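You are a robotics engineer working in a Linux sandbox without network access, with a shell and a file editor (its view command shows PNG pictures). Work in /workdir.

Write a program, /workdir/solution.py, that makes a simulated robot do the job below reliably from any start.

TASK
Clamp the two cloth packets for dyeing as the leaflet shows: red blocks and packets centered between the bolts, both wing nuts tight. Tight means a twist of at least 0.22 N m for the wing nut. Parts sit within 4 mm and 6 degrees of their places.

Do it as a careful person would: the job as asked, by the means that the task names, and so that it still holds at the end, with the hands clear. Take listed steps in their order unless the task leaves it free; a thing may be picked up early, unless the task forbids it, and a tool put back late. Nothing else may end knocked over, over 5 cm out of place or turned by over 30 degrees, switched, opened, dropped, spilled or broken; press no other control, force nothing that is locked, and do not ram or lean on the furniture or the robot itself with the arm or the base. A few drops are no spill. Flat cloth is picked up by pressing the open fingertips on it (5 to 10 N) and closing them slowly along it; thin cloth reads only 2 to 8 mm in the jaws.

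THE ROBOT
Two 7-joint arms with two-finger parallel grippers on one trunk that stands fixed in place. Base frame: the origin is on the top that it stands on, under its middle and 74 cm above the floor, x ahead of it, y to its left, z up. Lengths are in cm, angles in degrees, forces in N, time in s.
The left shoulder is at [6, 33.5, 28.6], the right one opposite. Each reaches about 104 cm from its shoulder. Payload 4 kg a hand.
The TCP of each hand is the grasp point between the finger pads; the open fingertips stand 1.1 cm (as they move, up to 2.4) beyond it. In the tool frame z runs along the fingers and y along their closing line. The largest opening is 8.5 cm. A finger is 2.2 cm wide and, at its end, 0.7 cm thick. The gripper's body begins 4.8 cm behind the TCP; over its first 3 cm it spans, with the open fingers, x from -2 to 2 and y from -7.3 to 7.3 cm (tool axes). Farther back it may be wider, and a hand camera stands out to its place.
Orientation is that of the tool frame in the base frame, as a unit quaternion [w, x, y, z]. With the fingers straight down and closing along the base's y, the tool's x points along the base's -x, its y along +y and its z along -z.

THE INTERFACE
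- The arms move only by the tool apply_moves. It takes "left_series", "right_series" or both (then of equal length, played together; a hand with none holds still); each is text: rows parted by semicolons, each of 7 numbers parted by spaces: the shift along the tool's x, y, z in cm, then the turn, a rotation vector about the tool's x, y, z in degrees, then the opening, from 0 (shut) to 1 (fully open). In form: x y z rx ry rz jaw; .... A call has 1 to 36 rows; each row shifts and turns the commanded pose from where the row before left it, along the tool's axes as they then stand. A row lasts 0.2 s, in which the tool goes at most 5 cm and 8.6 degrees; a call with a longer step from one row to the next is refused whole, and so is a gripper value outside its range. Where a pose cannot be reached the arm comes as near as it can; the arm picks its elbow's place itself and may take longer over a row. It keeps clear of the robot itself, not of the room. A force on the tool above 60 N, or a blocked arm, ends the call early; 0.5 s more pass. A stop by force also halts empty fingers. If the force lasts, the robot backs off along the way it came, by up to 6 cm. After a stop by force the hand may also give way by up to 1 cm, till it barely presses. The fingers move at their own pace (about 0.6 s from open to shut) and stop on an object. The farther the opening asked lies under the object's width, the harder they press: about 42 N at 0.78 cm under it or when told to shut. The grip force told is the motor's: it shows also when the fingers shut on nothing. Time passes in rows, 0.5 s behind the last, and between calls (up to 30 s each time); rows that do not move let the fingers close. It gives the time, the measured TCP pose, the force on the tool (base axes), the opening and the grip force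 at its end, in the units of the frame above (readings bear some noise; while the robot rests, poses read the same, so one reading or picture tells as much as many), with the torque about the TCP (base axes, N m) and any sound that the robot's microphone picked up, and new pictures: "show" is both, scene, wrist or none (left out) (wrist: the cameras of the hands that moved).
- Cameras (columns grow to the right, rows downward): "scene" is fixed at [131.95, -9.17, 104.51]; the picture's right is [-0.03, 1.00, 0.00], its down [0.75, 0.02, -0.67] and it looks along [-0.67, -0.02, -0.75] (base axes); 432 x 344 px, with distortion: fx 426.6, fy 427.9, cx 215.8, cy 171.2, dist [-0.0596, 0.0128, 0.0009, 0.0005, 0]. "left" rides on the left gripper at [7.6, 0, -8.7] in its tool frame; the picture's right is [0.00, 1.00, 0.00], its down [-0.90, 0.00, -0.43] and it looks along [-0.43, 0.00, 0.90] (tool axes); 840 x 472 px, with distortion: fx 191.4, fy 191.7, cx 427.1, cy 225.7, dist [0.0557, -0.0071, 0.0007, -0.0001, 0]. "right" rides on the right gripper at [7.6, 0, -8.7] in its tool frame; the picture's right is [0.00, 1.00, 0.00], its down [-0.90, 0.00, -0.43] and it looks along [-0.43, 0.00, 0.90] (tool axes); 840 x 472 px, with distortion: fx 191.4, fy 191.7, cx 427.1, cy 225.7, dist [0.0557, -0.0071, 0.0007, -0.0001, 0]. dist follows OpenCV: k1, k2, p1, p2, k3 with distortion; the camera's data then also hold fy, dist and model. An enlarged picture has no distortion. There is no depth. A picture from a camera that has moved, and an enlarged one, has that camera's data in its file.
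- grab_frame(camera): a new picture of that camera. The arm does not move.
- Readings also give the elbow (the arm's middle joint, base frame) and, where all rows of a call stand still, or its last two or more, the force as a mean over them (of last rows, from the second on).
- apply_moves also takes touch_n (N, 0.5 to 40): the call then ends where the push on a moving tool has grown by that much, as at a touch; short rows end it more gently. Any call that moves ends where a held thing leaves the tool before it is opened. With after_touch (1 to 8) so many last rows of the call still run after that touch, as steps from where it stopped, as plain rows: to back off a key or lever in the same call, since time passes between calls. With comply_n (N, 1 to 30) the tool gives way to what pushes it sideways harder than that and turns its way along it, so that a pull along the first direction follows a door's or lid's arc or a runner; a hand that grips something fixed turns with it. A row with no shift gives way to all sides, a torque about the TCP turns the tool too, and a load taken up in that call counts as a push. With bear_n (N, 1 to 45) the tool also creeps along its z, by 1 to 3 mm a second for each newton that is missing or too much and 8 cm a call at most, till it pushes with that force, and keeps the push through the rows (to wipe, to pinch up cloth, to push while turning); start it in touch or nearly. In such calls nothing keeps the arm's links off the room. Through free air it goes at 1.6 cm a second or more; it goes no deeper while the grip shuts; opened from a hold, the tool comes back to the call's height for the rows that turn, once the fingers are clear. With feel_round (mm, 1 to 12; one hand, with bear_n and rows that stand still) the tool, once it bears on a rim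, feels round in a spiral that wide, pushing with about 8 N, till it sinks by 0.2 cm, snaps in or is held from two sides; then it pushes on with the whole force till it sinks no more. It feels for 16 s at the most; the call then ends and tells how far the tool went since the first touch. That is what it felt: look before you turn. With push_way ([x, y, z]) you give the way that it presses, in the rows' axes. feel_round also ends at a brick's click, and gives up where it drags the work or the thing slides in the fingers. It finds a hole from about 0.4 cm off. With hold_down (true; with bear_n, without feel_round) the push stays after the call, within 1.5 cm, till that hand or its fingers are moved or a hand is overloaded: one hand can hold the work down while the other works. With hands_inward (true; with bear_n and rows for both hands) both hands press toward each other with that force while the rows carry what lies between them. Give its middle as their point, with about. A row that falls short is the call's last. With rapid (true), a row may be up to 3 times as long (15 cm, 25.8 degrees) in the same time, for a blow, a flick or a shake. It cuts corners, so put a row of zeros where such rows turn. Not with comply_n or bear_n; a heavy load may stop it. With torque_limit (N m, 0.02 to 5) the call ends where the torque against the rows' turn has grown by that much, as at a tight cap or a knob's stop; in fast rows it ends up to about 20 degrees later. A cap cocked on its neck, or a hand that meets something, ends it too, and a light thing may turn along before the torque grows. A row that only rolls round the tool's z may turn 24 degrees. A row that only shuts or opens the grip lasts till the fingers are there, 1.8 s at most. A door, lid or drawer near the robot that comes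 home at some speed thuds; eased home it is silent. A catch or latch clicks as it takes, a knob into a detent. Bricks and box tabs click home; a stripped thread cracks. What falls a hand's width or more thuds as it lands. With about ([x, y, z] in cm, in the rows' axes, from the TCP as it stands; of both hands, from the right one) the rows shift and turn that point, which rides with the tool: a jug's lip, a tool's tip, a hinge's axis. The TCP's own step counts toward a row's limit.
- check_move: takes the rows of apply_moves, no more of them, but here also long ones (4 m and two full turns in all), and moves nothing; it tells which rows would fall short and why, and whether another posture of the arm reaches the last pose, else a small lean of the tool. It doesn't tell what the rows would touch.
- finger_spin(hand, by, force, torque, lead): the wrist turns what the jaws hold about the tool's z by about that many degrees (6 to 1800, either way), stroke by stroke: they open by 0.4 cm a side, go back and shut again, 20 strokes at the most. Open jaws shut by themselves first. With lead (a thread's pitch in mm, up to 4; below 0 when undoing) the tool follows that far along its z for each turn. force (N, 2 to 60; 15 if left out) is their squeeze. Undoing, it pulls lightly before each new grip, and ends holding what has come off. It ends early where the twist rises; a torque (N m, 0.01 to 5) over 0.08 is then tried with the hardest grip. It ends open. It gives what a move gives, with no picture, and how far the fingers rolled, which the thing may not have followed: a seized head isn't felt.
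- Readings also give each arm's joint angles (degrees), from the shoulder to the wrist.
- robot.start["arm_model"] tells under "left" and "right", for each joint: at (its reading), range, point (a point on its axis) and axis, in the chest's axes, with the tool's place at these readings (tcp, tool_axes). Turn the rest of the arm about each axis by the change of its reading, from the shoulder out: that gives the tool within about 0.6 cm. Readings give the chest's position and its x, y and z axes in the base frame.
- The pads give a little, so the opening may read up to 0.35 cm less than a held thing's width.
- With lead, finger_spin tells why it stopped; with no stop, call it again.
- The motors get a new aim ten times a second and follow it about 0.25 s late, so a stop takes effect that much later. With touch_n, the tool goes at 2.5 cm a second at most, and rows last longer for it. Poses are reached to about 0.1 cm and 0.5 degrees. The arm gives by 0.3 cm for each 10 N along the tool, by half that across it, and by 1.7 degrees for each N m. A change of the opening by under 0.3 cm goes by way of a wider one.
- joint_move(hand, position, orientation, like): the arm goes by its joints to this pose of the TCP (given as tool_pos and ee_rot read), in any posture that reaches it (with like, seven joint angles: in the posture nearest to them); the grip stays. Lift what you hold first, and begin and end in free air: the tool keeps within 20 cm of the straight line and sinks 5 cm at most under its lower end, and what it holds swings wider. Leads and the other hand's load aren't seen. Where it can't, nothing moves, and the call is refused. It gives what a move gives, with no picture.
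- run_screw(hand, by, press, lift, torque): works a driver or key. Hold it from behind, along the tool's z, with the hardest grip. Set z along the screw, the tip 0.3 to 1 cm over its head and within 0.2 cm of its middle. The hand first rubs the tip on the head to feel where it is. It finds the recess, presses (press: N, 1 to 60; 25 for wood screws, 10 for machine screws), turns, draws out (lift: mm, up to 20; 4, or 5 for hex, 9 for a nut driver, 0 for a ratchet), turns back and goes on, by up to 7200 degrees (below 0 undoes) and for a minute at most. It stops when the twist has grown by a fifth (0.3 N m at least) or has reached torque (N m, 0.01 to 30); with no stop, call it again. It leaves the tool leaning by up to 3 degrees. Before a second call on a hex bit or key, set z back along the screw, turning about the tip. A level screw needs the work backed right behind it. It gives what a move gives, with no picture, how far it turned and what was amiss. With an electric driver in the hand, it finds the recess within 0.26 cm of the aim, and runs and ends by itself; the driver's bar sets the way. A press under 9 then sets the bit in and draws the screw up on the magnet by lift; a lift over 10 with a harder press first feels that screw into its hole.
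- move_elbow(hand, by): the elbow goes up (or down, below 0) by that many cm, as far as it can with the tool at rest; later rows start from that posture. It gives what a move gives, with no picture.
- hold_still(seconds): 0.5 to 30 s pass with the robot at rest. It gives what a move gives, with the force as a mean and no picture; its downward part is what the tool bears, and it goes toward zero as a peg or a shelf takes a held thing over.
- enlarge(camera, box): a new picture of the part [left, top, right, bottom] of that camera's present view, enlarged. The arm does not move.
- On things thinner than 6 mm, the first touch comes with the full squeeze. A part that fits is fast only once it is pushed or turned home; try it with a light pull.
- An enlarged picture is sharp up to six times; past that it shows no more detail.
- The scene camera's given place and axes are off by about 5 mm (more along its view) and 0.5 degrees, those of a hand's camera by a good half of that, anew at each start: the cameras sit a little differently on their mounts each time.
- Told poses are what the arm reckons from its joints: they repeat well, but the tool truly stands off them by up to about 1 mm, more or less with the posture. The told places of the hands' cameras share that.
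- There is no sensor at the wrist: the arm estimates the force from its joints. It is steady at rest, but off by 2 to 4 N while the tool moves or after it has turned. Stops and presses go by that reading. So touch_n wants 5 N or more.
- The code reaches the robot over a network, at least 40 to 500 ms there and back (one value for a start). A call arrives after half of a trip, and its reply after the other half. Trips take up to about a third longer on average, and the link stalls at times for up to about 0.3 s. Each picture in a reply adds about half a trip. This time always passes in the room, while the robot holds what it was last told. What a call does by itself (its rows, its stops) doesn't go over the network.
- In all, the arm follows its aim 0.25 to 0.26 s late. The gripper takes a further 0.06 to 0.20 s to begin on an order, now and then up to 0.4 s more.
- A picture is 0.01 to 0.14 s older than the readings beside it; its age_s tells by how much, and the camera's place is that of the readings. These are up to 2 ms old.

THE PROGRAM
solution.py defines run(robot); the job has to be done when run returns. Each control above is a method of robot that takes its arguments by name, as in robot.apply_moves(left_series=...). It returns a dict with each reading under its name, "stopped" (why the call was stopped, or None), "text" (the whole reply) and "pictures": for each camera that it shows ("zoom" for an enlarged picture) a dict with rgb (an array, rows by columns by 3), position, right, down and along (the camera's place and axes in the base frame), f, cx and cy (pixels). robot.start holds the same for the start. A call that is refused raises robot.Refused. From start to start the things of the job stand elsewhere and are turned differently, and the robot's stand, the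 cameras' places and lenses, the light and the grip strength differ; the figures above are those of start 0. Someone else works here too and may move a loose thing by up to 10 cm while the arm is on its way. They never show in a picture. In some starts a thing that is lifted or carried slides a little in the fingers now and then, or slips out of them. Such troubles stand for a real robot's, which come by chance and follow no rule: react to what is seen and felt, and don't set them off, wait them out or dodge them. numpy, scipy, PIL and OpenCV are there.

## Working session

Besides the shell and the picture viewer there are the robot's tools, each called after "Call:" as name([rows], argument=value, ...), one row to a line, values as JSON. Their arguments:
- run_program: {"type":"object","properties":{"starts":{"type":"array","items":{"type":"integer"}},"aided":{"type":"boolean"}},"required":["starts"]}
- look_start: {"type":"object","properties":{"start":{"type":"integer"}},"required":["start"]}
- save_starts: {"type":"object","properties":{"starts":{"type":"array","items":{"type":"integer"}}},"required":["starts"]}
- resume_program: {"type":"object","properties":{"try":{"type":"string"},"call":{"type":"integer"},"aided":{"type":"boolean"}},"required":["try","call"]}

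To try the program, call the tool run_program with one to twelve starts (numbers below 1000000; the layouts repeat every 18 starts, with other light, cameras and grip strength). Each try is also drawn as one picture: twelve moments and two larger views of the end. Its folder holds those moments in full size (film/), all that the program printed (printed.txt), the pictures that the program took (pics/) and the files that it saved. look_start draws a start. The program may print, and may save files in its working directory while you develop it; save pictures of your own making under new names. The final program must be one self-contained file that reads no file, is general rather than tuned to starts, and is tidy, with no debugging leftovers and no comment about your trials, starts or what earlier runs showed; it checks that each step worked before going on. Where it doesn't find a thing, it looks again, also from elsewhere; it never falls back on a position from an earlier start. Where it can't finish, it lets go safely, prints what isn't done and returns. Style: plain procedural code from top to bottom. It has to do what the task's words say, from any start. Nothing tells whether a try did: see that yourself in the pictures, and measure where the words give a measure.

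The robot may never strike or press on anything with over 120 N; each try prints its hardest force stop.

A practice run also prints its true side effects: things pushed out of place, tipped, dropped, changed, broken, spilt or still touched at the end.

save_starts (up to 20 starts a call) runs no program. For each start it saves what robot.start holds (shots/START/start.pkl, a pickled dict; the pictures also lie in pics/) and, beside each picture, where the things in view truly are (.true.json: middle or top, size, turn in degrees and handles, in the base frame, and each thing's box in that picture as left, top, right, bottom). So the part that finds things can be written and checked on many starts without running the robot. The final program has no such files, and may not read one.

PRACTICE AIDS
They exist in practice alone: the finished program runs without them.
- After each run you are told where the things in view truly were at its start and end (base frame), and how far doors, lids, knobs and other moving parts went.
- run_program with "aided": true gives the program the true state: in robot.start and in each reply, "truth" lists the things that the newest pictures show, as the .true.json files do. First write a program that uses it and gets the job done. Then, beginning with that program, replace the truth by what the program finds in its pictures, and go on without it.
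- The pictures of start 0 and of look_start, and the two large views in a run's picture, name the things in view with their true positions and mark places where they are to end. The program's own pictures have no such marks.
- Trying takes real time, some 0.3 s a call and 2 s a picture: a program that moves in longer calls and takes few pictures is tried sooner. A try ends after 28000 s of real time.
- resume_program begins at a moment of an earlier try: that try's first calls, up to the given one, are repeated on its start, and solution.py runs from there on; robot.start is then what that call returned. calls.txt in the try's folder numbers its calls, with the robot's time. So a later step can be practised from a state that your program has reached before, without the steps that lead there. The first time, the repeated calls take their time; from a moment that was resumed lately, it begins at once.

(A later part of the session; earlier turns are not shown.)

```bash
cd /workdir && sed -n 1,520p solution.py
```

```text
"""Clamps two cloth packets for dyeing, in the order that the leaflet shows.

Lengths are in cm, angles in degrees. A pose is a 4 x 4 matrix in the robot's base frame. A part's
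frame lies in the middle of its underside, with x along its length. A step that goes wrong raises
RuntimeError; the hand then lets go, looks for the part anew and tries again. LookupError ends the job.
"""
import itertools

import cv2
import numpy as np
from scipy.ndimage import gaussian_filter1d
from scipy.optimize import least_squares
from scipy.spatial.transform import Rotation

# The kit: colour, length, width and height of each part (of a wing nut: its hub).
KIT = {
    'base': ('wood', 22.0, 9.0, 2.2),
    'block': ('red', 4.55, 4.55, 1.3),
    'white packet': ('white', 10.2, 5.15, 1.6),
    'yellow packet': ('yellow', 10.2, 5.15, 1.6),
    'bar': ('wood', 20.4, 4.0, 1.6),
    'washer': ('white', 2.4, 2.4, 0.2),
    'nut': ('yellow', 1.54, 1.54, 1.1),
    'fallen nut': ('yellow', 2.05, 3.85, 1.5),
}
ROUND = ('block', 'washer', 'nut')
STACK = ('block', 'white packet', 'yellow packet')
MAT_HALF = np.array([43.0, 16.5])
MAT_TOP, STICK_TOP, BASE_TOP, BAR_TOP, BOLT_TOP = 1.1, 1.9, 3.3, 10.7, 11.8
BOLT_X, BOLT_END_RADIUS, RING_RADIUS = 8.0, 0.31, 2.4
HOLE_RADIUS = {'bar': 0.48, 'washer': 0.44, 'nut': 0.425}
WING = [(0.6, 0.3), (1.7, 0.6), (1.97, 1.75), (1.75, 2.05), (1.15, 2.05), (0.6, 1.15)]
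FLAT_ANGLE = 22.5       # from a nut's wings to the nearest flat of its hub
PITCH = 0.125
LEAN_BEFORE, LEAN_AFTER = 30, 62        # the hand leans one way, then the other, to stand a fallen nut up
NUT_OPENING = 5.4       # lets the fingers pass round the wings
NUT_AJAR = 2.3          # leaves the hub free but still catches the wings
TWIST = 0.42            # N m that a nut must bear, with a margin over what is asked
TWIST_LIMIT = 0.9       # N m at which the turning stops at once

# The leaflet's steps: the part, the height that it rests at, and its bolt (0: between the bolts).
STEPS = [('block', 3.3, 0), ('white packet', 4.6, 0), ('yellow packet', 6.2, 0), ('block', 7.8, 0),
         ('bar', 9.1, 0), ('washer', BAR_TOP, 1), ('washer', BAR_TOP, -1), ('nut', 11.65, 1), ('nut', 11.65, -1)]
NUT_STARTED, NUT_LOW = 11.56, 10.94     # a nut's height once the thread has taken it, and over its washer

# Tones as log(red / green) and log(green / blue), counted from the tone of the mat.
TONES = {'mat': (0.02, 0.01), 'white': (0.24, 0.25), 'wood': (0.43, 0.50), 'yellow': (0.35, 0.85),
         'red': (1.05, 0.41)}

HANDS = ('left', 'right')
ARM_REACH, WRIST_TO_TCP, FULL_OPENING = 73.0, 31.0, 8.5
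CAMERA_X, CAMERA_Z = 7.6, -8.7
CRUISE, HIGH = 18.0, 33.0
EASY_POSTURE = [0, 25, 0, 85, 0, 70, 0]
FINGERS_DOWN = np.diag([1.0, -1.0, -1.0, 1.0])

state = {}


# ---------------------------------------------------------------- geometry

def wrap(angle, period=360):
    return (angle + period / 2) % period - period / 2


def shift(x=0.0, y=0.0, z=0.0, rx=0.0, ry=0.0, rz=0.0):
    """The pose made of a shift and a rotation vector."""
    pose = np.eye(4)
    pose[:3, :3] = Rotation.from_rotvec([rx, ry, rz], degrees=True).as_matrix()
    pose[:3, 3] = x, y, z
    return pose


def numbers(pose):
    """The shift and the rotation vector of a pose."""
    return np.r_[pose[:3, 3], Rotation.from_matrix(pose[:3, :3]).as_rotvec(degrees=True)]


def between(first, second):
    """The second pose in the frame of the first."""
    return np.linalg.inv(first) @ second


def transform(pose, points):
    return np.asarray(points) @ pose[:3, :3].T + pose[:3, 3]


def heading(pose):
    return np.degrees(np.arctan2(pose[1, 0], pose[0, 0]))


def tilt(pose):
    return np.degrees(np.arccos(min(1.0, abs(pose[2, 2]))))


def apart(first, second):
    """The distance of two poses over the table."""
    return np.linalg.norm(first[:2, 3] - second[:2, 3])


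def bearing(first, second):
    """The direction from one pose to another."""
    x, y, _ = second[:3, 3] - first[:3, 3]
    return np.degrees(np.arctan2(y, x))


def upright(point, angle=0.0):
    return shift(*point, rz=angle)


def at_height(pose, z):
    return shift(z=z - pose[2, 3]) @ pose


def straightened(pose, z):
    """The tool pose at height z, with the fingers straight down."""
    return upright([*pose[:2, 3], z], heading(pose)) @ FINGERS_DOWN


def on_base(x, z):
    """The pose on the long axis of the clamp's base, x from its middle, at height z."""
    return at_height(state['base'] @ shift(x), z)


def off_mat(points):
    """How far the points lie outside the mat; below 0 on it."""
    return (abs(transform(np.linalg.inv(state['mat']), points)[..., :2]) - MAT_HALF).max(axis=-1)


# ---------------------------------------------------------------- arms

def call(name, **arguments):
    reply = getattr(state['robot'], name)(**arguments)
    state['now'].update(reply)
    return reply


def tool(hand):
    """The measured pose of the TCP."""
    w, x, y, z = state['now'][hand + '_ee_rot']
    return shift(*state['now'][hand + '_tool_pos'], *Rotation.from_quat([x, y, z, w]).as_rotvec(degrees=True))


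def opening(hand):
    return state['now'][hand + '_grip_width']


def tip_depth(width):
    """How far the fingertips stand beyond the TCP at this opening."""
    return np.sqrt(5.7 ** 2 - (width / 2 - 0.55) ** 2) - 3.28


def outward(hand, pose):
    """The direction from the hand's shoulder to the pose."""
    return bearing(upright(state['shoulder'][hand]), pose)


def across(hand, points):
    """How far the arm turns toward the other one to reach these points; far across it meets the trunk."""
    x, y, _ = np.moveaxis(points - state['shoulder'][hand], -1, 0)
    return np.degrees(np.arctan2(-np.sign(state['shoulder'][hand][1]) * y, x))


def swing(hand, pose):
    """How far the camera's side of the hand is turned from outward; the wrist ends near 180."""
    return wrap(heading(pose) - outward(hand, pose))


def spare_reach(hand, pose):
    """How much farther out over the table the arm could bring this tool pose.

    A low wrist gets less reach, for it would lay the upper arm on the leaflet.
    """
    wrist = pose[:3, 3] - WRIST_TO_TCP * pose[:3, 2] - state['shoulder'][hand]
    reach = ARM_REACH - 0.3 * max(0.0, 8 - wrist[2])
    return np.sqrt(max(0.0, reach ** 2 - wrist[2] ** 2)) - np.linalg.norm(wrist[:2])


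def within_reach(hand, pose):
    """The tool pose, drawn toward the shoulder as far as the arm needs it."""
    wrist = pose[:2, 3] - WRIST_TO_TCP * pose[:2, 2] - state['shoulder'][hand][:2]
    return shift(*wrist / np.linalg.norm(wrist) * min(0.0, spare_reach(hand, pose))) @ pose


def play(hand, course, **options):
    """Runs the hand through (pose, opening) pairs, a row each. Returns why it stopped, or None."""
    for first in range(0, len(course), 36):
        aim, rows = state['aim'][hand], []
        for pose, width in course[first:first + 36]:
            row = np.round(numbers(between(aim, pose)), 2)
            aim = aim @ shift(*row)
            rows.append(' '.join('%.2f' % value for value in row) + ' %.3f' % min(1.0, width / FULL_OPENING))
            state['jaw'][hand] = width
        stopped = call('apply_moves', **{hand + '_series': ';'.join(rows)}, **options)['stopped']
        miss = numbers(between(aim, tool(hand)))
        if np.linalg.norm(miss[3:]) > 2:
            aim = tool(hand)
        elif stopped or 'bear_n' in options or np.linalg.norm(miss[:3]) > 0.4:
            aim = aim @ shift(*miss[:3])
        state['aim'][hand] = aim
        if stopped:
            return stopped
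    return None


def line(hand, start, goal, stride):
    """Poses from start to goal, a row apart, on the way round that the wrist allows."""
    joint = state['wrist_way'][hand] * state['now'][hand + '_joint angles'][6]
    begin = swing(hand, start)
    if start is state['aim'][hand]:
        begin = joint + wrap(begin - joint)
    turn = swing(hand, goal) - begin + wrap(outward(hand, goal) - outward(hand, start))
    lean = numbers(between(shift(rz=turn) @ start, goal))[3:]
    way = goal[:3, 3] - start[:3, 3]
    count = int(max(np.linalg.norm(way) / stride, (abs(turn) + np.linalg.norm(lean)) / 8.3)) + 1
    poses = []
    for share in np.arange(1, count + 1) / count:
        pose = shift(rz=turn * share) @ start @ shift(0, 0, 0, *lean * share)
        pose[:3, 3] = start[:3, 3] + way * share
        poses.append(pose)
    return poses


def move(hand, *goals, width=None, stride=4.5):
    """Moves through free air by way of these poses, with a pause at each corner."""
    start, poses = state['aim'][hand], []
    for goal in goals:
        if np.abs(numbers(between(start, goal))).max() > 0.01 or goal is goals[-1]:
            poses += poses[-1:] + line(hand, start, goal, stride)
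            start = goal
    stopped = play(hand, [(pose, state['jaw'][hand] if width is None else width) for pose in poses])
    if stopped:
        raise RuntimeError('a move was stopped: ' + stopped)
    miss = numbers(between(goals[-1], tool(hand)))
    if np.linalg.norm(miss[:3]) > 2 or np.linalg.norm(miss[3:]) > 10:
        raise RuntimeError('a move fell short')


def set_opening(hand, width):
    play(hand, [(state['aim'][hand], width)] * 2)


def settle(hand, goal, tolerance):
    """Nudges the hand, ever more gently, till it measures right over the goal."""
    for gain in 0.8, 0.7, 0.5, 0.5, 0.4, 0.4, 0.3:
        error = goal[:3, 3] - tool(hand)[:3, 3]
        turn = wrap(heading(goal) - heading(tool(hand)))
        if np.hypot(np.linalg.norm(error[:2]), 0.07 * turn) < tolerance:
            return
        aim = state['aim'][hand]
        nudged = shift(rz=gain * turn) @ aim
        nudged[:3, 3] = aim[:3, 3] + gain * error
        move(hand, nudged)
    if apart(goal, tool(hand)) > 0.3:
        raise RuntimeError('the arm does not reach its place')


def lower(hand, depth, force, stride=0.1):
    """Goes straight down by depth (below 0: up), or till the hand meets this force."""
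    aim = state['aim'][hand]
    poses = [shift(z=-z) @ aim for z in np.linspace(0, depth, int(abs(depth) / stride) + 2)[1:]]
    return play(hand, [(pose, state['jaw'][hand]) for pose in poses], touch_n=force)


def way_up(hand, z):
    """The pose over the hand, at height z or higher."""
    aim = state['aim'][hand]
    return within_reach(hand, at_height(aim, max(z, aim[2, 3])))


def wound_up(hand, limit):
    """Whether the shoulder and the upper arm have turned far against each other."""
    joints = state['now'][hand + '_joint angles']
    return max(abs(joints[0]), abs(joints[2])) > limit


def raise_elbow(hand):
    """Lifts an elbow that has sunk to one side, away from the leaflet."""
    if abs(state['now'][hand + '_joint angles'][2]) > 40:
        call('move_elbow', hand=hand, by=15)


def park(hand):
    """Takes the hand up and out to its own side, high enough to pass over the leaflet."""
    x, y, _ = state['shoulder'][hand]
    rest = upright([x + 43, y + np.sign(y) * 12, HIGH], np.sign(y) * 15) @ FINGERS_DOWN
    start = way_up(hand, CRUISE)
    move(hand, start, within_reach(hand, straightened(start, HIGH)), rest)
    if wound_up(hand, 60):
        turn = np.roll(Rotation.from_matrix(rest[:3, :3]).as_quat(), 1)
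        call('joint_move', hand=hand, position=rest[:3, 3].tolist(), orientation=turn.tolist(), like=EASY_POSTURE)
        state['aim'][hand] = tool(hand)
    state['working'].discard(hand)


def travel(hand, goal, width=None):
    """Goes up, across and down to the goal, once the other hand is out of the way."""
    for other in state['working'] - {hand}:
        park(other)
    if wound_up(hand, 120) and not state['held']:
        park(hand)
    state['working'].add(hand)
    start = way_up(hand, CRUISE)
    above = within_reach(hand, at_height(goal, max(start[2, 3], goal[2, 3])))
    move(hand, start, above, within_reach(hand, goal), width=width, stride=3.5 if state['held'] else 4.5)
    raise_elbow(hand)


# ---------------------------------------------------------------- pictures

def as_view(picture, camera):
    """A picture with the corrected pose of its camera and a mask for each tone."""
    view = dict(picture, told=np.eye(4))
    view['told'][:3] = np.column_stack([picture[key] for key in ('right', 'down', 'along', 'position')])
    if camera in HANDS:
        view['told'][:3, 3] = transform(tool(camera), [CAMERA_X, 0, CAMERA_Z])
    view['pose'] = view['told'] @ state['mount'].get(camera, np.eye(4))
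    view['rgb'] = np.asarray(picture['rgb'], np.float32)
    logs = np.log(cv2.GaussianBlur(view['rgb'], (0, 0), 0.8) + 4)
    tone = np.dstack([logs[..., 0] - logs[..., 1], logs[..., 1] - logs[..., 2], logs.mean(axis=2)])
    blue = (tone[..., 0] < -0.05) & (tone[..., 1] < -0.08) & (tone[..., 2] > 3.5)
    if blue.mean() > 0.05 or (camera not in state['mat_tone'] and blue.any()):
        state['mat_tone'][camera] = np.median(tone[blue], axis=0)
    tone -= state['mat_tone'].get(camera, (-0.15, -0.2, 4.8))
    nearest = np.argmin([np.hypot(tone[..., 0] - a, tone[..., 1] - b) for a, b in TONES.values()], axis=0)
    for index, name in enumerate(TONES):
        darkest = {'white': -0.2, 'wood': -0.7, 'red': -1.4}.get(name, -1.0)
        view[name] = np.float32((nearest == index) & (tone[..., 2] > darkest))
    return view


def project(view, points):
    """The pixels that show these points; far outside the picture for what lies out of sight."""
    local = transform(np.linalg.inv(view['pose']), points)
    x, y = np.moveaxis(local[..., :2] / np.maximum(local[..., 2:], 1e-3), -1, 0)
    k1, k2, p1, p2, k3 = view.get('dist', np.zeros(5))
    r2 = np.minimum(x * x + y * y, 7.0)
    gain = 1 + r2 * (k1 + r2 * (k2 + r2 * k3))
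    x, y = x * gain + 2 * p1 * x * y + p2 * (r2 + 2 * x * x), y * gain + 2 * p2 * x * y + p1 * (r2 + 2 * y * y)
    pixels = np.stack([view['cx'] + view['f'] * x, view['cy'] + view.get('fy', view['f']) * y], axis=-1)
    return np.clip(pixels, -1e4, 1e4)


def sample(image, pixels):
    return cv2.remap(image, np.float32(pixels), None, cv2.INTER_LINEAR)


def shows(view, layer, points):
    """What a layer of the view (a tone's mask, or 'rgb') holds at this grid of points."""
    return sample(view[layer], project(view, points))


def grid(pose, half, cell):
    """The points of a square in the pose's x-y plane; rows run along y, columns along x."""
    ticks = np.arange(-round(half / cell), round(half / cell) + 1) * cell
    x, y = np.meshgrid(ticks, ticks)
    return transform(pose, np.dstack([x, y, np.zeros_like(x)]))


def box(pose, half_x, half_y, low=0.0, high=0.0):
    return transform(pose, list(itertools.product((-half_x, half_x), (-half_y, half_y), (low, high))))


def look(camera):
    return as_view(call('grab_frame', camera=camera)['pictures'][camera], camera)


def look_at(hand, points):
    """An enlarged picture of these points from the hand's camera."""
    lens = dict(state['lens'][hand], pose=tool(hand) @ state['lens'][hand]['in_tool'] @ state['mount'][hand])
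    size = np.array(lens['rgb'].shape[1::-1], float)
    pixels = np.clip(project(lens, points), 0, size)
    half = size / 2 * np.clip((np.ptp(pixels, axis=0) / size).max(), 1 / 6, 1)
    middle = np.clip((pixels.min(axis=0) + pixels.max(axis=0)) / 2, half, size - half)
    frame = [int(value) for value in np.r_[middle - half, middle + half]]
    return as_view(call('enlarge', camera=hand, box=frame)['pictures']['zoom'], hand)


# ---------------------------------------------------------------- fitting shapes to pictures

def circle(radius, z=0.0, x=0.0):
    angles = np.linspace(0, 2 * np.pi, 48, endpoint=False)
    return np.column_stack([x + radius * np.cos(angles), radius * np.sin(angles), np.full(48, z)])


def bodies(kind):
    """The convex pieces of a part, each as its corners."""
    _, length, width, height = KIT[kind]
    if kind not in ROUND:
        return [box(np.eye(4), length / 2, width / 2, 0, height)]
    pieces = [np.vstack([circle(width / 2), circle(width / 2, height - (0.07 if kind == 'nut' else 0))])]
    if kind == 'nut':
        pieces += [np.array([(side * x, y, z) for x, z in WING for y in (-0.19, 0.19)]) for side in (-1, 1)]
    return pieces


def holes(kind):
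    """The upper rims of a part's holes."""
    places = (-BOLT_X, BOLT_X) if kind == 'bar' else (0,)
    return [circle(HOLE_RADIUS[kind], KIT[kind][3], x) for x in places] if kind in HOLE_RADIUS else []


def outline(view, pose, pieces, rims):
    """Points on the pieces' joint silhouette and on the rims, and their normals in the picture."""
    hulls = []
    for corners in pieces + rims:
        pixels = np.float32(project(view, transform(pose, corners)))
        order = cv2.convexHull(pixels, returnPoints=False)[:, 0]
        hulls.append((corners[order], pixels[order]))
    points, normals = [], []
    for index, (corners, pixels) in enumerate(hulls):
        sides = np.roll(pixels, -1, axis=0) - pixels
        lengths = np.linalg.norm(sides, axis=1) + 1e-6
        count = 80 if index == 0 else 36
        along = np.interp((np.arange(count) + 0.5) / count * lengths.sum(), np.r_[0, np.cumsum(lengths)],
                          np.arange(len(lengths) + 1))
        for side, share in zip(along.astype(int), along % 1):
            pixel = tuple(float(value) for value in pixels[side] + share * sides[side])
            others = [hull for other, (_, hull) in enumerate(hulls[:len(pieces)]) if other != index < len(pieces)]
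            if all(cv2.pointPolygonTest(hull, pixel, False) < 0 for hull in others):
                points.append(corners[side] + share * (corners[(side + 1) % len(corners)] - corners[side]))
                normals.append(np.array([sides[side, 1], -sides[side, 0]]) / lengths[side])
    return np.array(points), np.array(normals)


def fit(view, tone, pieces, rims, start, give, bands):
    """Fits a shape to the edges of a tone's mask, or to any edges if the tone is 'rgb'.

    give tells how freely each of the pose's six numbers may change; each of the bands is how far
    one round searches. Returns the pose and the share of the outline that lies on an edge.
    """
    change, give = np.zeros(6), np.array(give, float)
    for band in bands:
        pose = start @ shift(*change * give)
        points, normals = outline(view, pose, pieces, rims)
        scale = view['f'] / np.maximum(transform(between(view['pose'], pose), points)[:, 2], 1.0)
        pixels = project(view, transform(pose, points))
        offsets = np.linspace(-band, band, 41) * scale[:, None]
        lines = pixels[:, None] + normals[:, None] * offsets[..., None]
        slope = gaussian_filter1d(sample(view[tone], lines), 2, axis=1, order=1)
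        slope = np.linalg.norm(slope, axis=2) / 40 if tone == 'rgb' else -slope
        best = (slope * np.exp(-0.5 * np.linspace(-1, 1, 41) ** 2)).argmax(axis=1)
        rows = np.arange(len(points))
        inside = sample(np.ones_like(view['mat']), lines).min(axis=1) > 0.99
        seen = inside & (slope[rows, best] > 0.02) & (best > 1) & (best < 39)
        found = lines[rows, best]

        def misses(values):
            moved = project(view, transform(start @ shift(*values * give), points))
            return (((moved - found) * normals).sum(axis=1) / scale)[seen]

        change = least_squares(lambda values: np.r_[misses(values) / (band / 5), 0.5 * values], change,
                               loss='cauchy').x
    return start @ shift(*change * give), (np.abs(misses(change)) < band / 3).sum() / len(points)


def find_circle(view, near, radius, reach, bore=None):
    """The circle of this radius in the plane of the pose near, within reach of it, or None.

    With a bore, a second circle of that radius is sought along with it, about the same middle.
    """
    cell, radii = radius / 16, [radius] + [bore] * bool(bore)
    image = cv2.GaussianBlur(shows(view, 'rgb', grid(near, reach + 1.3 * radius, cell)), (0, 0), 1.0)
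    gx, gy = cv2.Sobel(image, -1, 1, 0) / 8, cv2.Sobel(image, -1, 0, 1) / 8
    xx, xy, yy = (gx * gx).sum(axis=2), (gx * gy).sum(axis=2), (gy * gy).sum(axis=2)
    x, y = np.meshgrid(np.arange(-20.0, 21), np.arange(-20.0, 21))
    r2 = x * x + y * y + 1e-6
    rings = [np.exp(-0.5 * (np.sqrt(r2) - each / cell) ** 2) for each in radii]
    ring = np.mean([each / each.sum() for each in rings], axis=0) / r2
    votes = (cv2.filter2D((xx - yy) / (xx + yy + 12), -1, ring * (x * x - y * y))
             + cv2.filter2D(2 * xy / (xx + yy + 12), -1, ring * 2 * x * y))[20:-20, 20:-20]
    row, column = np.array(np.unravel_index(votes.argmax(), votes.shape)) - len(votes) // 2
    start = near @ shift(column * cell, row * cell)
    pose, share = fit(view, 'rgb', [], [circle(each) for each in radii], start, (radius, radius, 1, 0, 0, 0),
                      (0.25 * radius, 0.15 * radius))
    if votes.max() < 0.35 or share < 0.45:
        return None
    eye, middle = transform(np.linalg.inv(near), [view['pose'][:3, 3], pose[:3, 3]])
    return near @ shift(*eye + (middle - eye) * eye[2] / (eye[2] - middle[2]))


def footprint(kind, angle, cell):
    """On a grid round the part's middle, how far each cell lies outside the part."""
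    _, length, width, _ = KIT[kind]
    x, y, _ = np.moveaxis(grid(shift(rz=-angle), length / 2 + 4.5, cell), -1, 0)
    return np.hypot(x, y) - width / 2 if kind in ROUND else np.maximum(abs(x) - length / 2, abs(y) - width / 2)


def mean_under(image, mask):
    return cv2.filter2D(image, -1, np.float32(mask / mask.sum()), borderType=cv2.BORDER_CONSTANT)


def off_clamp(view):
    """A mask of the pixels in which the clamp, as far as it is built, does not show."""
    mask = np.ones_like(view['mat'])
    stack = box(state['base'], 10.4 if state['top'] > 10 else 5.4, 2.8, 0, state['top'] - MAT_TOP)
    for corners in box(state['base'], 11.2, 4.7, 0, 2.3), stack:
        cv2.fillConvexPoly(mask, cv2.convexHull(np.int32(project(view, corners))), 0)
    return mask


def spot(view, kind, near, half, loose=False):
    """Rough poses of a part that lies at the height of near and within half of it, the best first.

    A loose part is sought off the clamp, on the mat or close by it.
    """
    tone, length, width, height = KIT[kind]
    cell, gap, weight, least = (0.1, 0.5, 2.0, 0.3) if length < 3 else (0.25, 0.4, 1.0, 0.4 if kind == 'base' else 0.55)
    points = grid(upright(near[:3, 3] + [0, 0, height / 2]), half + length / 2 + 2, cell)
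    pixels = project(view, points)
    own, mat = sample(view[tone] * off_clamp(view) if loose else view[tone], pixels), sample(view['mat'], pixels)
    if loose:
        own *= off_mat(points) < (-0.3 if tone == 'white' else 9)
    angles = [0] if kind in ROUND else np.arange(0, 180, 5)
    scores = []
    for angle in angles:
        outside = footprint(kind, angle, cell)
        body = (outside < 0) & (outside > (-0.7 if kind == 'washer' else -width))
        rim = (outside > gap) & (outside < gap + 1.2)
        score = mean_under(own, body) - weight * mean_under(own, rim)
```

Call:
run_program(starts=[720,721,722,723,724,725,726,727,728,729,730,731])

```text
start 720: the program ran to its end; ended at 866 s after 490 calls; force stops 0; side effects: none; picture: runs/050_start720/film.png
truly, at the start (base frame, cm): resist block middle [38.5, -23.0, 1.8], turned 45.0 degrees; cloth packet middle [23.7, -13.8, 1.9], turned 48.0 degrees; cloth packet middle [30.5, -20.9, 1.9], turned -136.0 degrees; resist block middle [32.9, -29.4, 1.8], turned 45.0 degrees; clamp bar middle [57.4, -10.9, 1.9], turned 46.0 degrees; steel washer middle [66.1, 4.6, 2.0], turned 45.0 degrees; steel washer middle [60.5, 10.2, 2.0], turned 45.0 degrees; wing nut middle [71.8, 10.2, 2.2], turned 65.0 degrees; wing nut middle [66.1, 14.5, 2.2], turned -179.0 degrees; clamp leaflet middle [24.6, 17.9, 13.3], turned 42.0 degrees; clamp base middle [43.5, -1.1, 6.4], turned 45.0 degrees; project board middle [46.3, -3.9, 1.0], turned 45.0 degrees
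truly, at the end (base frame, cm): resist block middle [43.5, -0.8, 3.9], turned 73.0 degrees; cloth packet middle [43.5, -0.8, 5.4], turned 44.0 degrees; cloth packet middle [43.6, -0.9, 7.0], turned -136.0 degrees; resist block middle [43.5, -0.8, 8.4], turned 74.0 degrees; clamp bar middle [43.6, -0.8, 9.9], turned 43.0 degrees; steel washer middle [37.8, -6.4, 10.8], turned 129.0 degrees; steel washer middle [49.3, 4.7, 10.8], turned 133.0 degrees; wing nut middle [49.3, 4.6, 11.9], turned 32.0 degrees; wing nut middle [37.7, -6.4, 11.9], turned -112.0 degrees; yellow t-shirt middle [74.1, 49.0, 3.2], its own corners (two of the hem, then the upper outer ends) [[80.0, 43.8, 0.1], [74.3, 48.3, 0.1], [77.6, 59.5, 0.1], [72.5, 39.7, 0.1]], the middle of its top edge [69.8, 56.5, 0.5], 20% lying open; yarn cake middle [47.7, 72.5, 3.0], turned 18.0 degrees; clamp leaflet middle [24.6, 17.9, 13.3], turned 42.0 degrees
Done: the packets are clamped and both wing nuts are tight.

start 721: the program ran to its end; ended at 948 s after 499 calls; force stops 0; side effects: none; picture: runs/050_start721/film.png
truly, at the start (base frame, cm): resist block middle [42.1, -19.5, 1.8], turned 45.0 degrees; cloth packet middle [27.2, -10.3, 1.9], turned 48.0 degrees; cloth packet middle [33.2, -16.3, 1.9], turned 41.0 degrees; resist block middle [36.4, -25.8, 1.8], turned 45.0 degrees; clamp bar middle [57.5, -11.3, 1.9], turned -122.0 degrees; steel washer middle [69.7, 8.1, 2.0], turned 45.0 degrees; steel washer middle [64.0, 13.8, 2.0], turned 45.0 degrees; wing nut middle [75.3, 13.8, 2.2], turned 65.0 degrees; wing nut middle [69.7, 19.4, 2.2], turned 85.0 degrees; clamp leaflet middle [22.8, 17.7, 13.3], turned 37.0 degrees; clamp base middle [47.0, 2.5, 6.4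], turned 45.0 degrees; project board middle [49.9, -0.4, 1.0], turned 45.0 degrees
truly, at the end (base frame, cm): resist block middle [47.1, 2.5, 8.4], turned 77.0 degrees; cloth packet middle [47.0, 2.5, 5.4], turned 44.0 degrees; cloth packet middle [47.1, 2.6, 7.0], turned 44.0 degrees; resist block middle [47.0, 2.7, 3.9], turned 66.0 degrees; clamp bar middle [47.1, 2.5, 9.9], turned -136.0 degrees; steel washer middle [41.3, -3.0, 10.8], turned 43.0 degrees; steel washer middle [52.8, 8.2, 10.8], turned 81.0 degrees; wing nut middle [41.3, -3.0, 11.9], turned 55.0 degrees; wing nut middle [52.8, 8.1, 11.9], turned 37.0 degrees; yarn cake middle [51.3, 76.0, 3.0], turned 18.0 degrees
Trying again: the block is no longer where it was
Trying again: the washer does not go down to its place
Trying again: the washer is no longer where it was
Done: the packets are clamped and both wing nuts are tight.

start 722: the program ran to its end; ended at 1068 s after 503 calls; force stops 0; side effects: none; picture: runs/050_start722/film.png
truly, at the start (base frame, cm): resist block middle [62.8, -22.0, 1.8], turned -12.0 degrees; cloth packet middle [46.5, -28.0, 1.9], turned 93.0 degrees; cloth packet middle [55.0, -28.0, 1.9], turned 86.0 degrees; resist block middle [65.4, -30.5, 1.8], turned 161.0 degrees; clamp bar middle [67.2, -4.2, 1.9], turned -125.0 degrees; steel washer middle [63.5, 15.0, 2.0], turned 90.0 degrees; steel washer middle [55.5, 15.0, 2.0], turned 90.0 degrees; wing nut middle [63.5, 23.0, 2.2], turned 110.0 degrees; wing nut middle [55.5, 23.0, 2.2], turned 130.0 degrees; clamp leaflet middle [24.5, -14.1, 13.3], turned 98.0 degrees; clamp base middle [51.5, -5.0, 6.4], turned 90.0 degrees; project board middle [55.5, -5.0, 1.0],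 turned 90.0 degrees
truly, at the end (base frame, cm): resist block middle [51.6, -4.7, 8.4], turned 75.0 degrees; cloth packet middle [51.6, -4.9, 5.4], turned 88.0 degrees; cloth packet middle [51.7, -4.8, 7.0], turned 88.0 degrees; clamp bar middle [51.7, -4.8, 9.9], turned -92.0 degrees; steel washer middle [51.3, -12.8, 10.8], turned 42.0 degrees; steel washer middle [51.8, 3.2, 10.8], turned 127.0 degrees; wing nut middle [51.8, 3.1, 11.9], turned -145.0 degrees; wing nut middle [51.3, -12.9, 11.9], turned -144.0 degrees; yellow t-shirt middle [37.7, 52.1, 3.2], its own corners (two of the hem, then the upper outer ends) [[45.6, 52.6, 0.1], [38.4, 51.7, 0.1], [32.7, 61.9, 0.1], [43.2, 44.4, 0.1]], the middle of its top edge [29.3, 54.3, 0.5], 20% lying open
Trying again: the fingers did not close well on the block
Done: the packets are clamped and both wing nuts are tight.

start 723: the program ran to its end; ended at 988 s after 507 calls; force stops 0; side effects: none; picture: runs/050_start723/film.png
truly, at the start (base frame, cm): resist block middle [59.2, -27.2, 1.8], turned 105.0 degrees; cloth packet middle [41.5, -33.0, 1.9], turned 93.0 degrees; cloth packet middle [50.0, -33.0, 1.9], turned 86.0 degrees; resist block middle [59.0, -37.5, 1.8], turned 90.0 degrees; clamp bar middle [58.4, -4.8, 1.9], turned -80.0 degrees; steel washer middle [58.5, 10.0, 2.0], turned 90.0 degrees; steel washer middle [50.5, 10.0, 2.0], turned 90.0 degrees; wing nut middle [58.8, 16.3, 2.2], turned -139.0 degrees; wing nut middle [50.5, 18.0, 2.2], turned 130.0 degrees; clamp base middle [46.5, -10.0, 6.4], turned 90.0 degrees; project board middle [50.5, -10.0, 1.0], turned 90.0 degrees; clamp leaflet middle [18.7, 1.2, 13.3], turned 89.0 degrees
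truly, at the end (base frame, cm): resist block middle [46.8, -9.8, 8.4], turned -176.0 degrees; cloth packet middle [46.8, -9.9, 5.4], turned -92.0 degrees; cloth packet middle [46.7, -9.9, 7.0], turned 88.0 degrees; resist block middle [46.7, -9.9, 3.9], turned 178.0 degrees; clamp bar middle [46.7, -9.8, 9.9], turned -92.0 degrees; steel washer middle [46.4, -17.9, 10.8], turned 108.0 degrees; steel washer middle [47.1, -1.9, 10.8], turned 129.0 degrees; wing nut middle [46.4, -17.9, 11.9], turned -133.0 degrees; wing nut middle [47.0, -1.9, 11.9], turned 97.0 degrees; yellow t-shirt middle [32.7, 47.1, 3.2], its own corners (two of the hem, then the upper outer ends) [[40.6, 47.6, 0.1], [33.4, 46.7, 0.1], [27.7, 56.9, 0.1], [38.2, 39.4, 0.1]], the middle of its top edge [24.3, 49.3, 0.5], 20% lying open
Trying again: the block is no longer where it was
Done: the packets are clamped and both wing nuts are tight.

start 724: the program ran to its end; ended at 989 s after 504 calls; force stops 0; side effects: none; picture: runs/050_start724/film.png
truly, at the start (base frame, cm): resist block middle [62.6, -24.4, 1.8], turned 45.0 degrees; cloth packet middle [46.5, -28.0, 1.9], turned 93.0 degrees; cloth packet middle [55.0, -28.0, 1.9], turned 86.0 degrees; resist block middle [64.0, -32.5, 1.8], turned 90.0 degrees; clamp bar middle [72.8, -15.3, 1.6], turned 91.0 degrees; steel washer middle [63.5, 15.0, 2.0], turned 90.0 degrees; steel washer middle [55.5, 15.0, 2.0], turned 90.0 degrees; wing nut middle [63.5, 23.0, 2.2], turned 110.0 degrees; wing nut middle [53.6, 23.3, 2.2], turned 9.0 degrees; clamp leaflet middle [23.2, 1.5, 13.3], turned 98.0 degrees; clamp base middle [51.5, -5.0, 6.4], turned 90.0 degrees; project board middle [55.5, -5.0, 1.0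], turned 90.0 degrees
truly, at the end (base frame, cm): cloth packet middle [51.6, -5.0, 5.4], turned 89.0 degrees; cloth packet middle [51.6, -4.8, 7.0], turned 89.0 degrees; resist block middle [51.5, -4.8, 8.4], turned 179.0 degrees; clamp bar middle [51.6, -4.8, 9.9], turned 89.0 degrees; steel washer middle [51.3, -12.8, 10.8], turned 20.0 degrees; steel washer middle [51.6, 3.2, 10.8], turned 127.0 degrees; wing nut middle [51.6, 3.1, 11.9], turned -143.0 degrees; wing nut middle [51.3, -12.9, 11.9], turned 69.0 degrees; yellow t-shirt middle [37.7, 52.1, 3.2], its own corners (two of the hem, then the upper outer ends) [[45.6, 52.6, 0.1], [38.4, 51.7, 0.1], [32.7, 61.9, 0.1], [43.2, 44.4, 0.1]], the middle of its top edge [29.3, 54.3, 0.5], 20% lying open
Trying again: the bar lay aslant on the edge of the mat
Done: the packets are clamped and both wing nuts are tight.

start 725: the program ran to its end; ended at 1042 s after 521 calls; force stops 0; side effects: none; picture: runs/050_start725/film.png
truly, at the start (base frame, cm): resist block middle [76.0, -21.6, 1.8], turned 135.0 degrees; cloth packet middle [66.9, -38.8, 1.9], turned 2.0 degrees; cloth packet middle [72.8, -30.4, 1.9], turned 131.0 degrees; resist block middle [82.4, -27.2, 1.8], turned 135.0 degrees; clamp bar middle [65.7, -11.1, 1.9], turned 119.0 degrees; steel washer middle [48.4, 6.0, 2.0], turned 135.0 degrees; steel washer middle [42.8, 0.4, 2.0], turned 135.0 degrees; wing nut middle [42.7, 9.2, 2.2], turned 84.0 degrees; wing nut middle [37.1, 6.0, 2.2], turned 175.0 degrees; clamp leaflet middle [41.3, -41.6, 13.3], turned 131.0 degrees; clamp base middle [54.1, -16.6, 6.4], turned 135.0 degrees; project board middle [56.9, -13.8, 1.0], turned 135.0 degrees
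truly, at the end (base frame, cm): resist block middle [54.2, -16.6, 8.4], turned 54.0 degrees; cloth packet middle [54.2, -16.7, 5.4], turned -47.0 degrees; cloth packet middle [54.2, -16.6, 7.0], turned 133.0 degrees; resist block middle [54.1, -16.7, 3.9], turned 58.0 degrees; clamp bar middle [54.2, -16.5, 9.9], turned 133.0 degrees; steel washer middle [59.6, -22.5, 10.8], turned 100.0 degrees; steel washer middle [48.7, -10.8, 10.8], turned 111.0 degrees; wing nut middle [48.7, -10.9, 11.9], turned 88.0 degrees; wing nut middle [59.6, -22.6, 11.9], turned -76.0 degrees; clamp leaflet middle [41.3, -41.6, 13.3], turned 131.0 degrees; clamp base middle [54.2, -16.7, 6.4], turned 133.0 degrees
Trying again: the block is no longer where it was
Done: the packets are clamped and both wing nuts are tight.

start 726: the program ran to its end; ended at 920 s after 467 calls; force stops 0; side effects: none; picture: runs/050_start726/film.png
truly, at the start (base frame, cm): resist block middle [42.1, -19.5, 1.8], turned 45.0 degrees; cloth packet middle [27.2, -10.3, 1.9], turned 48.0 degrees; cloth packet middle [33.2, -16.3, 1.9], turned 41.0 degrees; resist block middle [35.7, -24.8, 1.8], turned 163.0 degrees; clamp bar middle [60.7, -3.3, 1.9], turned 7.0 degrees; steel washer middle [69.7, 8.1, 2.0], turned 45.0 degrees; steel washer middle [64.0, 13.8, 2.0], turned 45.0 degrees; wing nut middle [75.3, 13.8, 2.2], turned 65.0 degrees; wing nut middle [69.7, 19.4, 2.2], turned 85.0 degrees; clamp leaflet middle [26.9, 22.6, 13.3], turned 44.0 degrees; clamp base middle [47.0, 2.5, 6.4], turned 45.0 degrees; project board middle [49.9, -0.4, 1.0], turned 45.0 degrees
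truly, at the end (base frame, cm): resist block middle [47.4, 2.6, 8.4], turned 73.0 degrees; cloth packet middle [47.3, 2.6, 5.4], turned 43.0 degrees; cloth packet middle [47.3, 2.6, 7.0], turned 43.0 degrees; resist block middle [47.2, 2.6, 3.9], turned -169.0 degrees; clamp bar middle [47.4, 2.5, 9.9], turned 43.0 degrees; steel washer middle [41.5, -3.0, 10.8], turned 42.0 degrees; steel washer middle [53.1, 8.0, 10.8], turned 63.0 degrees; wing nut middle [41.4, -3.0, 11.9], turned 63.0 degrees; wing nut middle [53.0, 8.0, 11.9], turned 41.0 degrees; clamp leaflet middle [26.9, 22.6, 13.3], turned 44.0 degrees
Trying again: the white packet is no longer where it was
Done: the packets are clamped and both wing nuts are tight.

start 727: the program ran to its end; ended at 923 s after 506 calls; force stops 0; side effects: none; picture: runs/050_start727/film.png
truly, at the start (base frame, cm): resist block middle [63.5, -24.0, 1.8], turned 90.0 degrees; cloth packet middle [46.5, -28.0, 1.9], turned 93.0 degrees; cloth packet middle [55.0, -28.0, 1.9], turned 86.0 degrees; resist block middle [64.9, -31.3, 1.8], turned -72.0 degrees; clamp bar middle [60.6, -4.2, 1.9], turned -88.0 degrees; steel washer middle [63.5, 15.0, 2.0], turned 90.0 degrees; steel washer middle [55.5, 15.0, 2.0], turned 90.0 degrees; wing nut middle [62.7, 22.2, 2.2], turned 78.0 degrees; wing nut middle [56.7, 21.5, 2.2], turned 38.0 degrees; clamp leaflet middle [22.9, 1.5, 13.3], turned 85.0 degrees; clamp base middle [51.5, -5.0, 6.4], turned 90.0 degrees; project board middle [55.5, -5.0, 1.0], turned 90.0 degrees
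truly, at the end (base frame, cm): cloth packet middle [51.4, -4.9, 5.4], turned 89.0 degrees; cloth packet middle [51.4, -4.9, 7.0], turned 89.0 degrees; resist block middle [51.5, -4.8, 8.4], turned 16.0 degrees; clamp bar middle [51.5, -4.9, 9.9], turned -91.0 degrees; steel washer middle [51.3, -12.9, 10.8], turned 41.0 degrees; steel washer middle [51.6, 3.2, 10.8], turned 127.0 degrees; wing nut middle [51.6, 3.1, 11.9], turned 39.0 degrees; wing nut middle [51.2, -12.9, 11.9], turned 75.0 degrees; yellow t-shirt middle [37.7, 52.1, 3.2], its own corners (two of the hem, then the upper outer ends) [[45.6, 52.6, 0.1], [38.4, 51.7, 0.1], [32.7, 61.9, 0.1], [43.2, 44.4, 0.1]], the middle of its top edge [29.3, 54.3, 0.5], 20% lying open
Trying again: the nut is no longer where it was
Trying again: a move was stopped: stopped in row 3 (left hand): the held thing left the tool; the commanded pose is now the measured one
Done: the packets are clamped and both wing nuts are tight.

start 728: the program ran to its end; ended at 1026 s after 484 calls; force stops 0; side effects: none; picture: runs/050_start728/film.png
truly, at the start (base frame, cm): resist block middle [64.5, -22.2, 1.8], turned -144.0 degrees; cloth packet middle [46.5, -28.0, 1.9], turned 93.0 degrees; cloth packet middle [55.0, -28.0, 1.9], turned 86.0 degrees; resist block middle [64.0, -32.5, 1.8], turned 90.0 degrees; clamp bar middle [72.6, 3.7, 1.7], turned -91.0 degrees; steel washer middle [63.5, 15.0, 2.0], turned 90.0 degrees; steel washer middle [55.5, 15.0, 2.0], turned 90.0 degrees; wing nut middle [63.4, 21.1, 2.2], turned 61.0 degrees; wing nut middle [55.5, 23.0, 2.2], turned 130.0 degrees; clamp leaflet middle [23.3, -2.9, 13.3], turned 83.0 degrees; clamp base middle [51.5,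 -5.0, 6.4], turned 90.0 degrees; yellow t-shirt middle [37.7, 52.1, 3.2], its own corners (two of the hem, then the upper outer ends) [[45.6, 52.6, 0.1], [38.4, 51.7, 0.1], [32.7, 61.9, 0.1], [43.2, 44.4, 0.1]], the middle of its top edge [29.3, 54.3, 0.5], 20% lying open; project board middle [55.5, -5.0, 1.0], turned 90.0 degrees
truly, at the end (base frame, cm): cloth packet middle [51.7, -4.9, 5.4], turned 89.0 degrees; cloth packet middle [51.7, -4.8, 7.0], turned 89.0 degrees; resist block middle [51.7, -4.8, 8.4], turned 179.0 degrees; clamp bar middle [51.7, -4.8, 9.9], turned -90.0 degrees; steel washer middle [51.5, -12.9, 10.8], turned 43.0 degrees; steel washer middle [51.7, 3.1, 10.8], turned 53.0 degrees; wing nut middle [51.8, 3.1, 11.9], turned 36.0 degrees; wing nut middle [51.5, -12.9, 11.9], turned -106.0 degrees; yellow t-shirt middle [37.7, 52.1, 3.2], its own corners (two of the hem, then the upper outer ends) [[45.6, 52.6, 0.1], [38.4, 51.7, 0.1], [32.7, 61.9, 0.1], [43.2, 44.4, 0.1]], the middle of its top edge [29.3, 54.3, 0.5], 20% lying open
Trying again: the bar lay aslant on the edge of the mat
Done: the packets are clamped and both wing nuts are tight.

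start 729: the program ran to its end; ended at 893 s after 497 calls; force stops 0; side effects: none; picture: runs/050_start729/film.png
truly, at the start (base frame, cm): resist block middle [41.1, -20.6, 1.8], turned 45.0 degrees; cloth packet middle [27.2, -10.3, 1.9], turned 48.0 degrees; cloth packet middle [33.2, -16.3, 1.9], turned 41.0 degrees; resist block middle [36.4, -25.8, 1.8], turned 45.0 degrees; clamp bar middle [77.9, 8.6, 1.9], turned -133.0 degrees; steel washer middle [69.7, 8.1, 2.0], turned 45.0 degrees; steel washer middle [64.0, 13.8, 2.0], turned 45.0 degrees; wing nut middle [75.3, 13.8, 2.2], turned 65.0 degrees; wing nut middle [68.9, 17.7, 2.2], turned -154.0 degrees; clamp leaflet middle [24.1, 14.6, 13.3], turned 47.0 degrees; clamp base middle [47.0, 2.5, 6.4], turned 45.0 degrees; project board middle [49.9, -0.4, 1.0], turned 45.0 degrees
truly, at the end (base frame, cm): resist block middle [47.0, 2.8, 3.9], turned 73.0 degrees; cloth packet middle [47.0, 2.7, 5.4], turned 44.0 degrees; cloth packet middle [47.0, 2.8, 7.0], turned 43.0 degrees; resist block middle [47.0, 2.8, 8.4], turned 73.0 degrees; clamp bar middle [47.0, 2.7, 9.9], turned -137.0 degrees; steel washer middle [41.3, -2.8, 10.8], turned 42.0 degrees; steel washer middle [52.9, 8.2, 10.8], turned 59.0 degrees; wing nut middle [41.2, -2.8, 11.9], turned 51.0 degrees; wing nut middle [52.9, 8.1, 11.9], turned -142.0 degrees; yellow t-shirt middle [77.6, 52.6, 3.2], its own corners (two of the hem, then the upper outer ends) [[83.5, 47.3, 0.1], [77.8, 51.8, 0.1], [81.1, 63.0, 0.1], [76.1, 43.3, 0.1]], the middle of its top edge [73.3, 60.1, 0.5], 20% lying open
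Done: the packets are clamped and both wing nuts are tight.

start 730: the program ran to its end; ended at 878 s after 493 calls; force stops 0; side effects: none; picture: runs/050_start730/film.png
truly, at the start (base frame, cm): resist block middle [63.5, -24.0, 1.8], turned 90.0 degrees; cloth packet middle [45.4, -27.3, 1.9], turned -75.0 degrees; cloth packet middle [55.0, -28.0, 1.9], turned 86.0 degrees; resist block middle [64.0, -32.5, 1.8], turned 90.0 degrees; clamp bar middle [71.2, -6.5, 1.9], turned -94.0 degrees; steel washer middle [63.5, 15.0, 2.0], turned 90.0 degrees; steel washer middle [55.5, 15.0, 2.0], turned 90.0 degrees; wing nut middle [63.5, 23.0, 2.2], turned 110.0 degrees; wing nut middle [55.5, 23.0, 2.2], turned 130.0 degrees; clamp base middle [51.5, -5.0, 6.4], turned 90.0 degrees; clamp leaflet middle [25.3, 1.8, 13.3], turned 94.0 degrees; project board middle [55.5, -5.0, 1.0], turned 90.0 degrees
truly, at the end (base frame, cm): resist block middle [51.5, -4.9, 3.9], turned 164.0 degrees; cloth packet middle [51.7, -4.9, 5.4], turned 89.0 degrees; cloth packet middle [51.6, -4.8, 7.0], turned 89.0 degrees; resist block middle [51.6, -4.9, 8.4], turned 178.0 degrees; clamp bar middle [51.6, -4.9, 9.9], turned -91.0 degrees; steel washer middle [51.4, -12.9, 10.8], turned 43.0 degrees; steel washer middle [51.7, 3.1, 10.8], turned 131.0 degrees; wing nut middle [51.4, -12.9, 11.9], turned -106.0 degrees; wing nut middle [51.8, 3.1, 11.9], turned -144.0 degrees; yellow t-shirt middle [37.7, 52.1, 3.2], its own corners (two of the hem, then the upper outer ends) [[45.6, 52.6, 0.1], [38.4, 51.7, 0.1], [32.7, 61.9, 0.1], [43.2, 44.4, 0.1]], the middle of its top edge [29.3, 54.3, 0.5], 20% lying open
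Done: the packets are clamped and both wing nuts are tight.

start 731: the program ran to its end; ended at 349 s after 186 calls; force stops 0; side effects: none; picture: runs/050_start731/film.png
truly, at the start (base frame, cm): resist block middle [58.5, -19.0, 1.8], turned 90.0 degrees; cloth packet middle [41.5, -23.0, 1.9], turned 93.0 degrees; cloth packet middle [50.0, -23.0, 1.9], turned 86.0 degrees; resist block middle [57.7, -28.9, 1.8], turned -40.0 degrees; clamp bar middle [62.2, 1.3, 1.9], turned -63.0 degrees; steel washer middle [58.5, 20.0, 2.0], turned 90.0 degrees; steel washer middle [50.5, 20.0, 2.0], turned 90.0 degrees; wing nut middle [58.5, 28.0, 2.2], turned 110.0 degrees; wing nut middle [50.5, 28.0, 2.2], turned 130.0 degrees; clamp base middle [46.5, 0.0, 6.4], turned 90.0 degrees; project board middle [50.5, 0.0, 1.0], turned 90.0 degrees; clamp leaflet middle [17.4, -5.1, 13.3], turned 94.0 degrees; yellow t-shirt middle [32.7, 57.1, 3.2], its own corners (two of the hem, then the upper outer ends) [[40.6, 57.5, 0.1], [33.4, 56.7, 0.1], [27.8, 66.9, 0.1], [38.2, 49.4, 0.1]], the middle of its top edge [24.3, 59.3, 0.5], 20% lying open
truly, at the end (base frame, cm): cloth packet middle [46.6, 0.0, 5.4], turned 90.0 degrees; cloth packet middle [46.5, 0.0, 7.0], turned 90.0 degrees; resist block middle [46.5, -0.1, 8.4], turned 49.0 degrees; clamp bar middle [46.5, -0.1, 9.9], turned -91.0 degrees; steel washer middle [45.1, -6.8, 4.4], turned 134.0 degrees; steel washer middle [46.5, 7.9, 10.8], turned 136.0 degrees; wing nut middle [58.5, 28.0, 2.2], turned 110.0 degrees; wing nut middle [50.5, 28.0, 2.2], turned 130.0 degrees; yellow t-shirt middle [32.7, 57.1, 3.2], its own corners (two of the hem, then the upper outer ends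) [[40.6, 57.5, 0.1], [33.4, 56.7, 0.1], [27.8, 66.9, 0.1], [38.2, 49.4, 0.1]], the middle of its top edge [24.3, 59.3, 0.5], 20% lying open
Trying again: the washer has shifted in the fingers
Trying again: the washer is no longer where it was
Gave up: no washer is to be found. Not done: washer, nut, nut, tightening the nuts.
```

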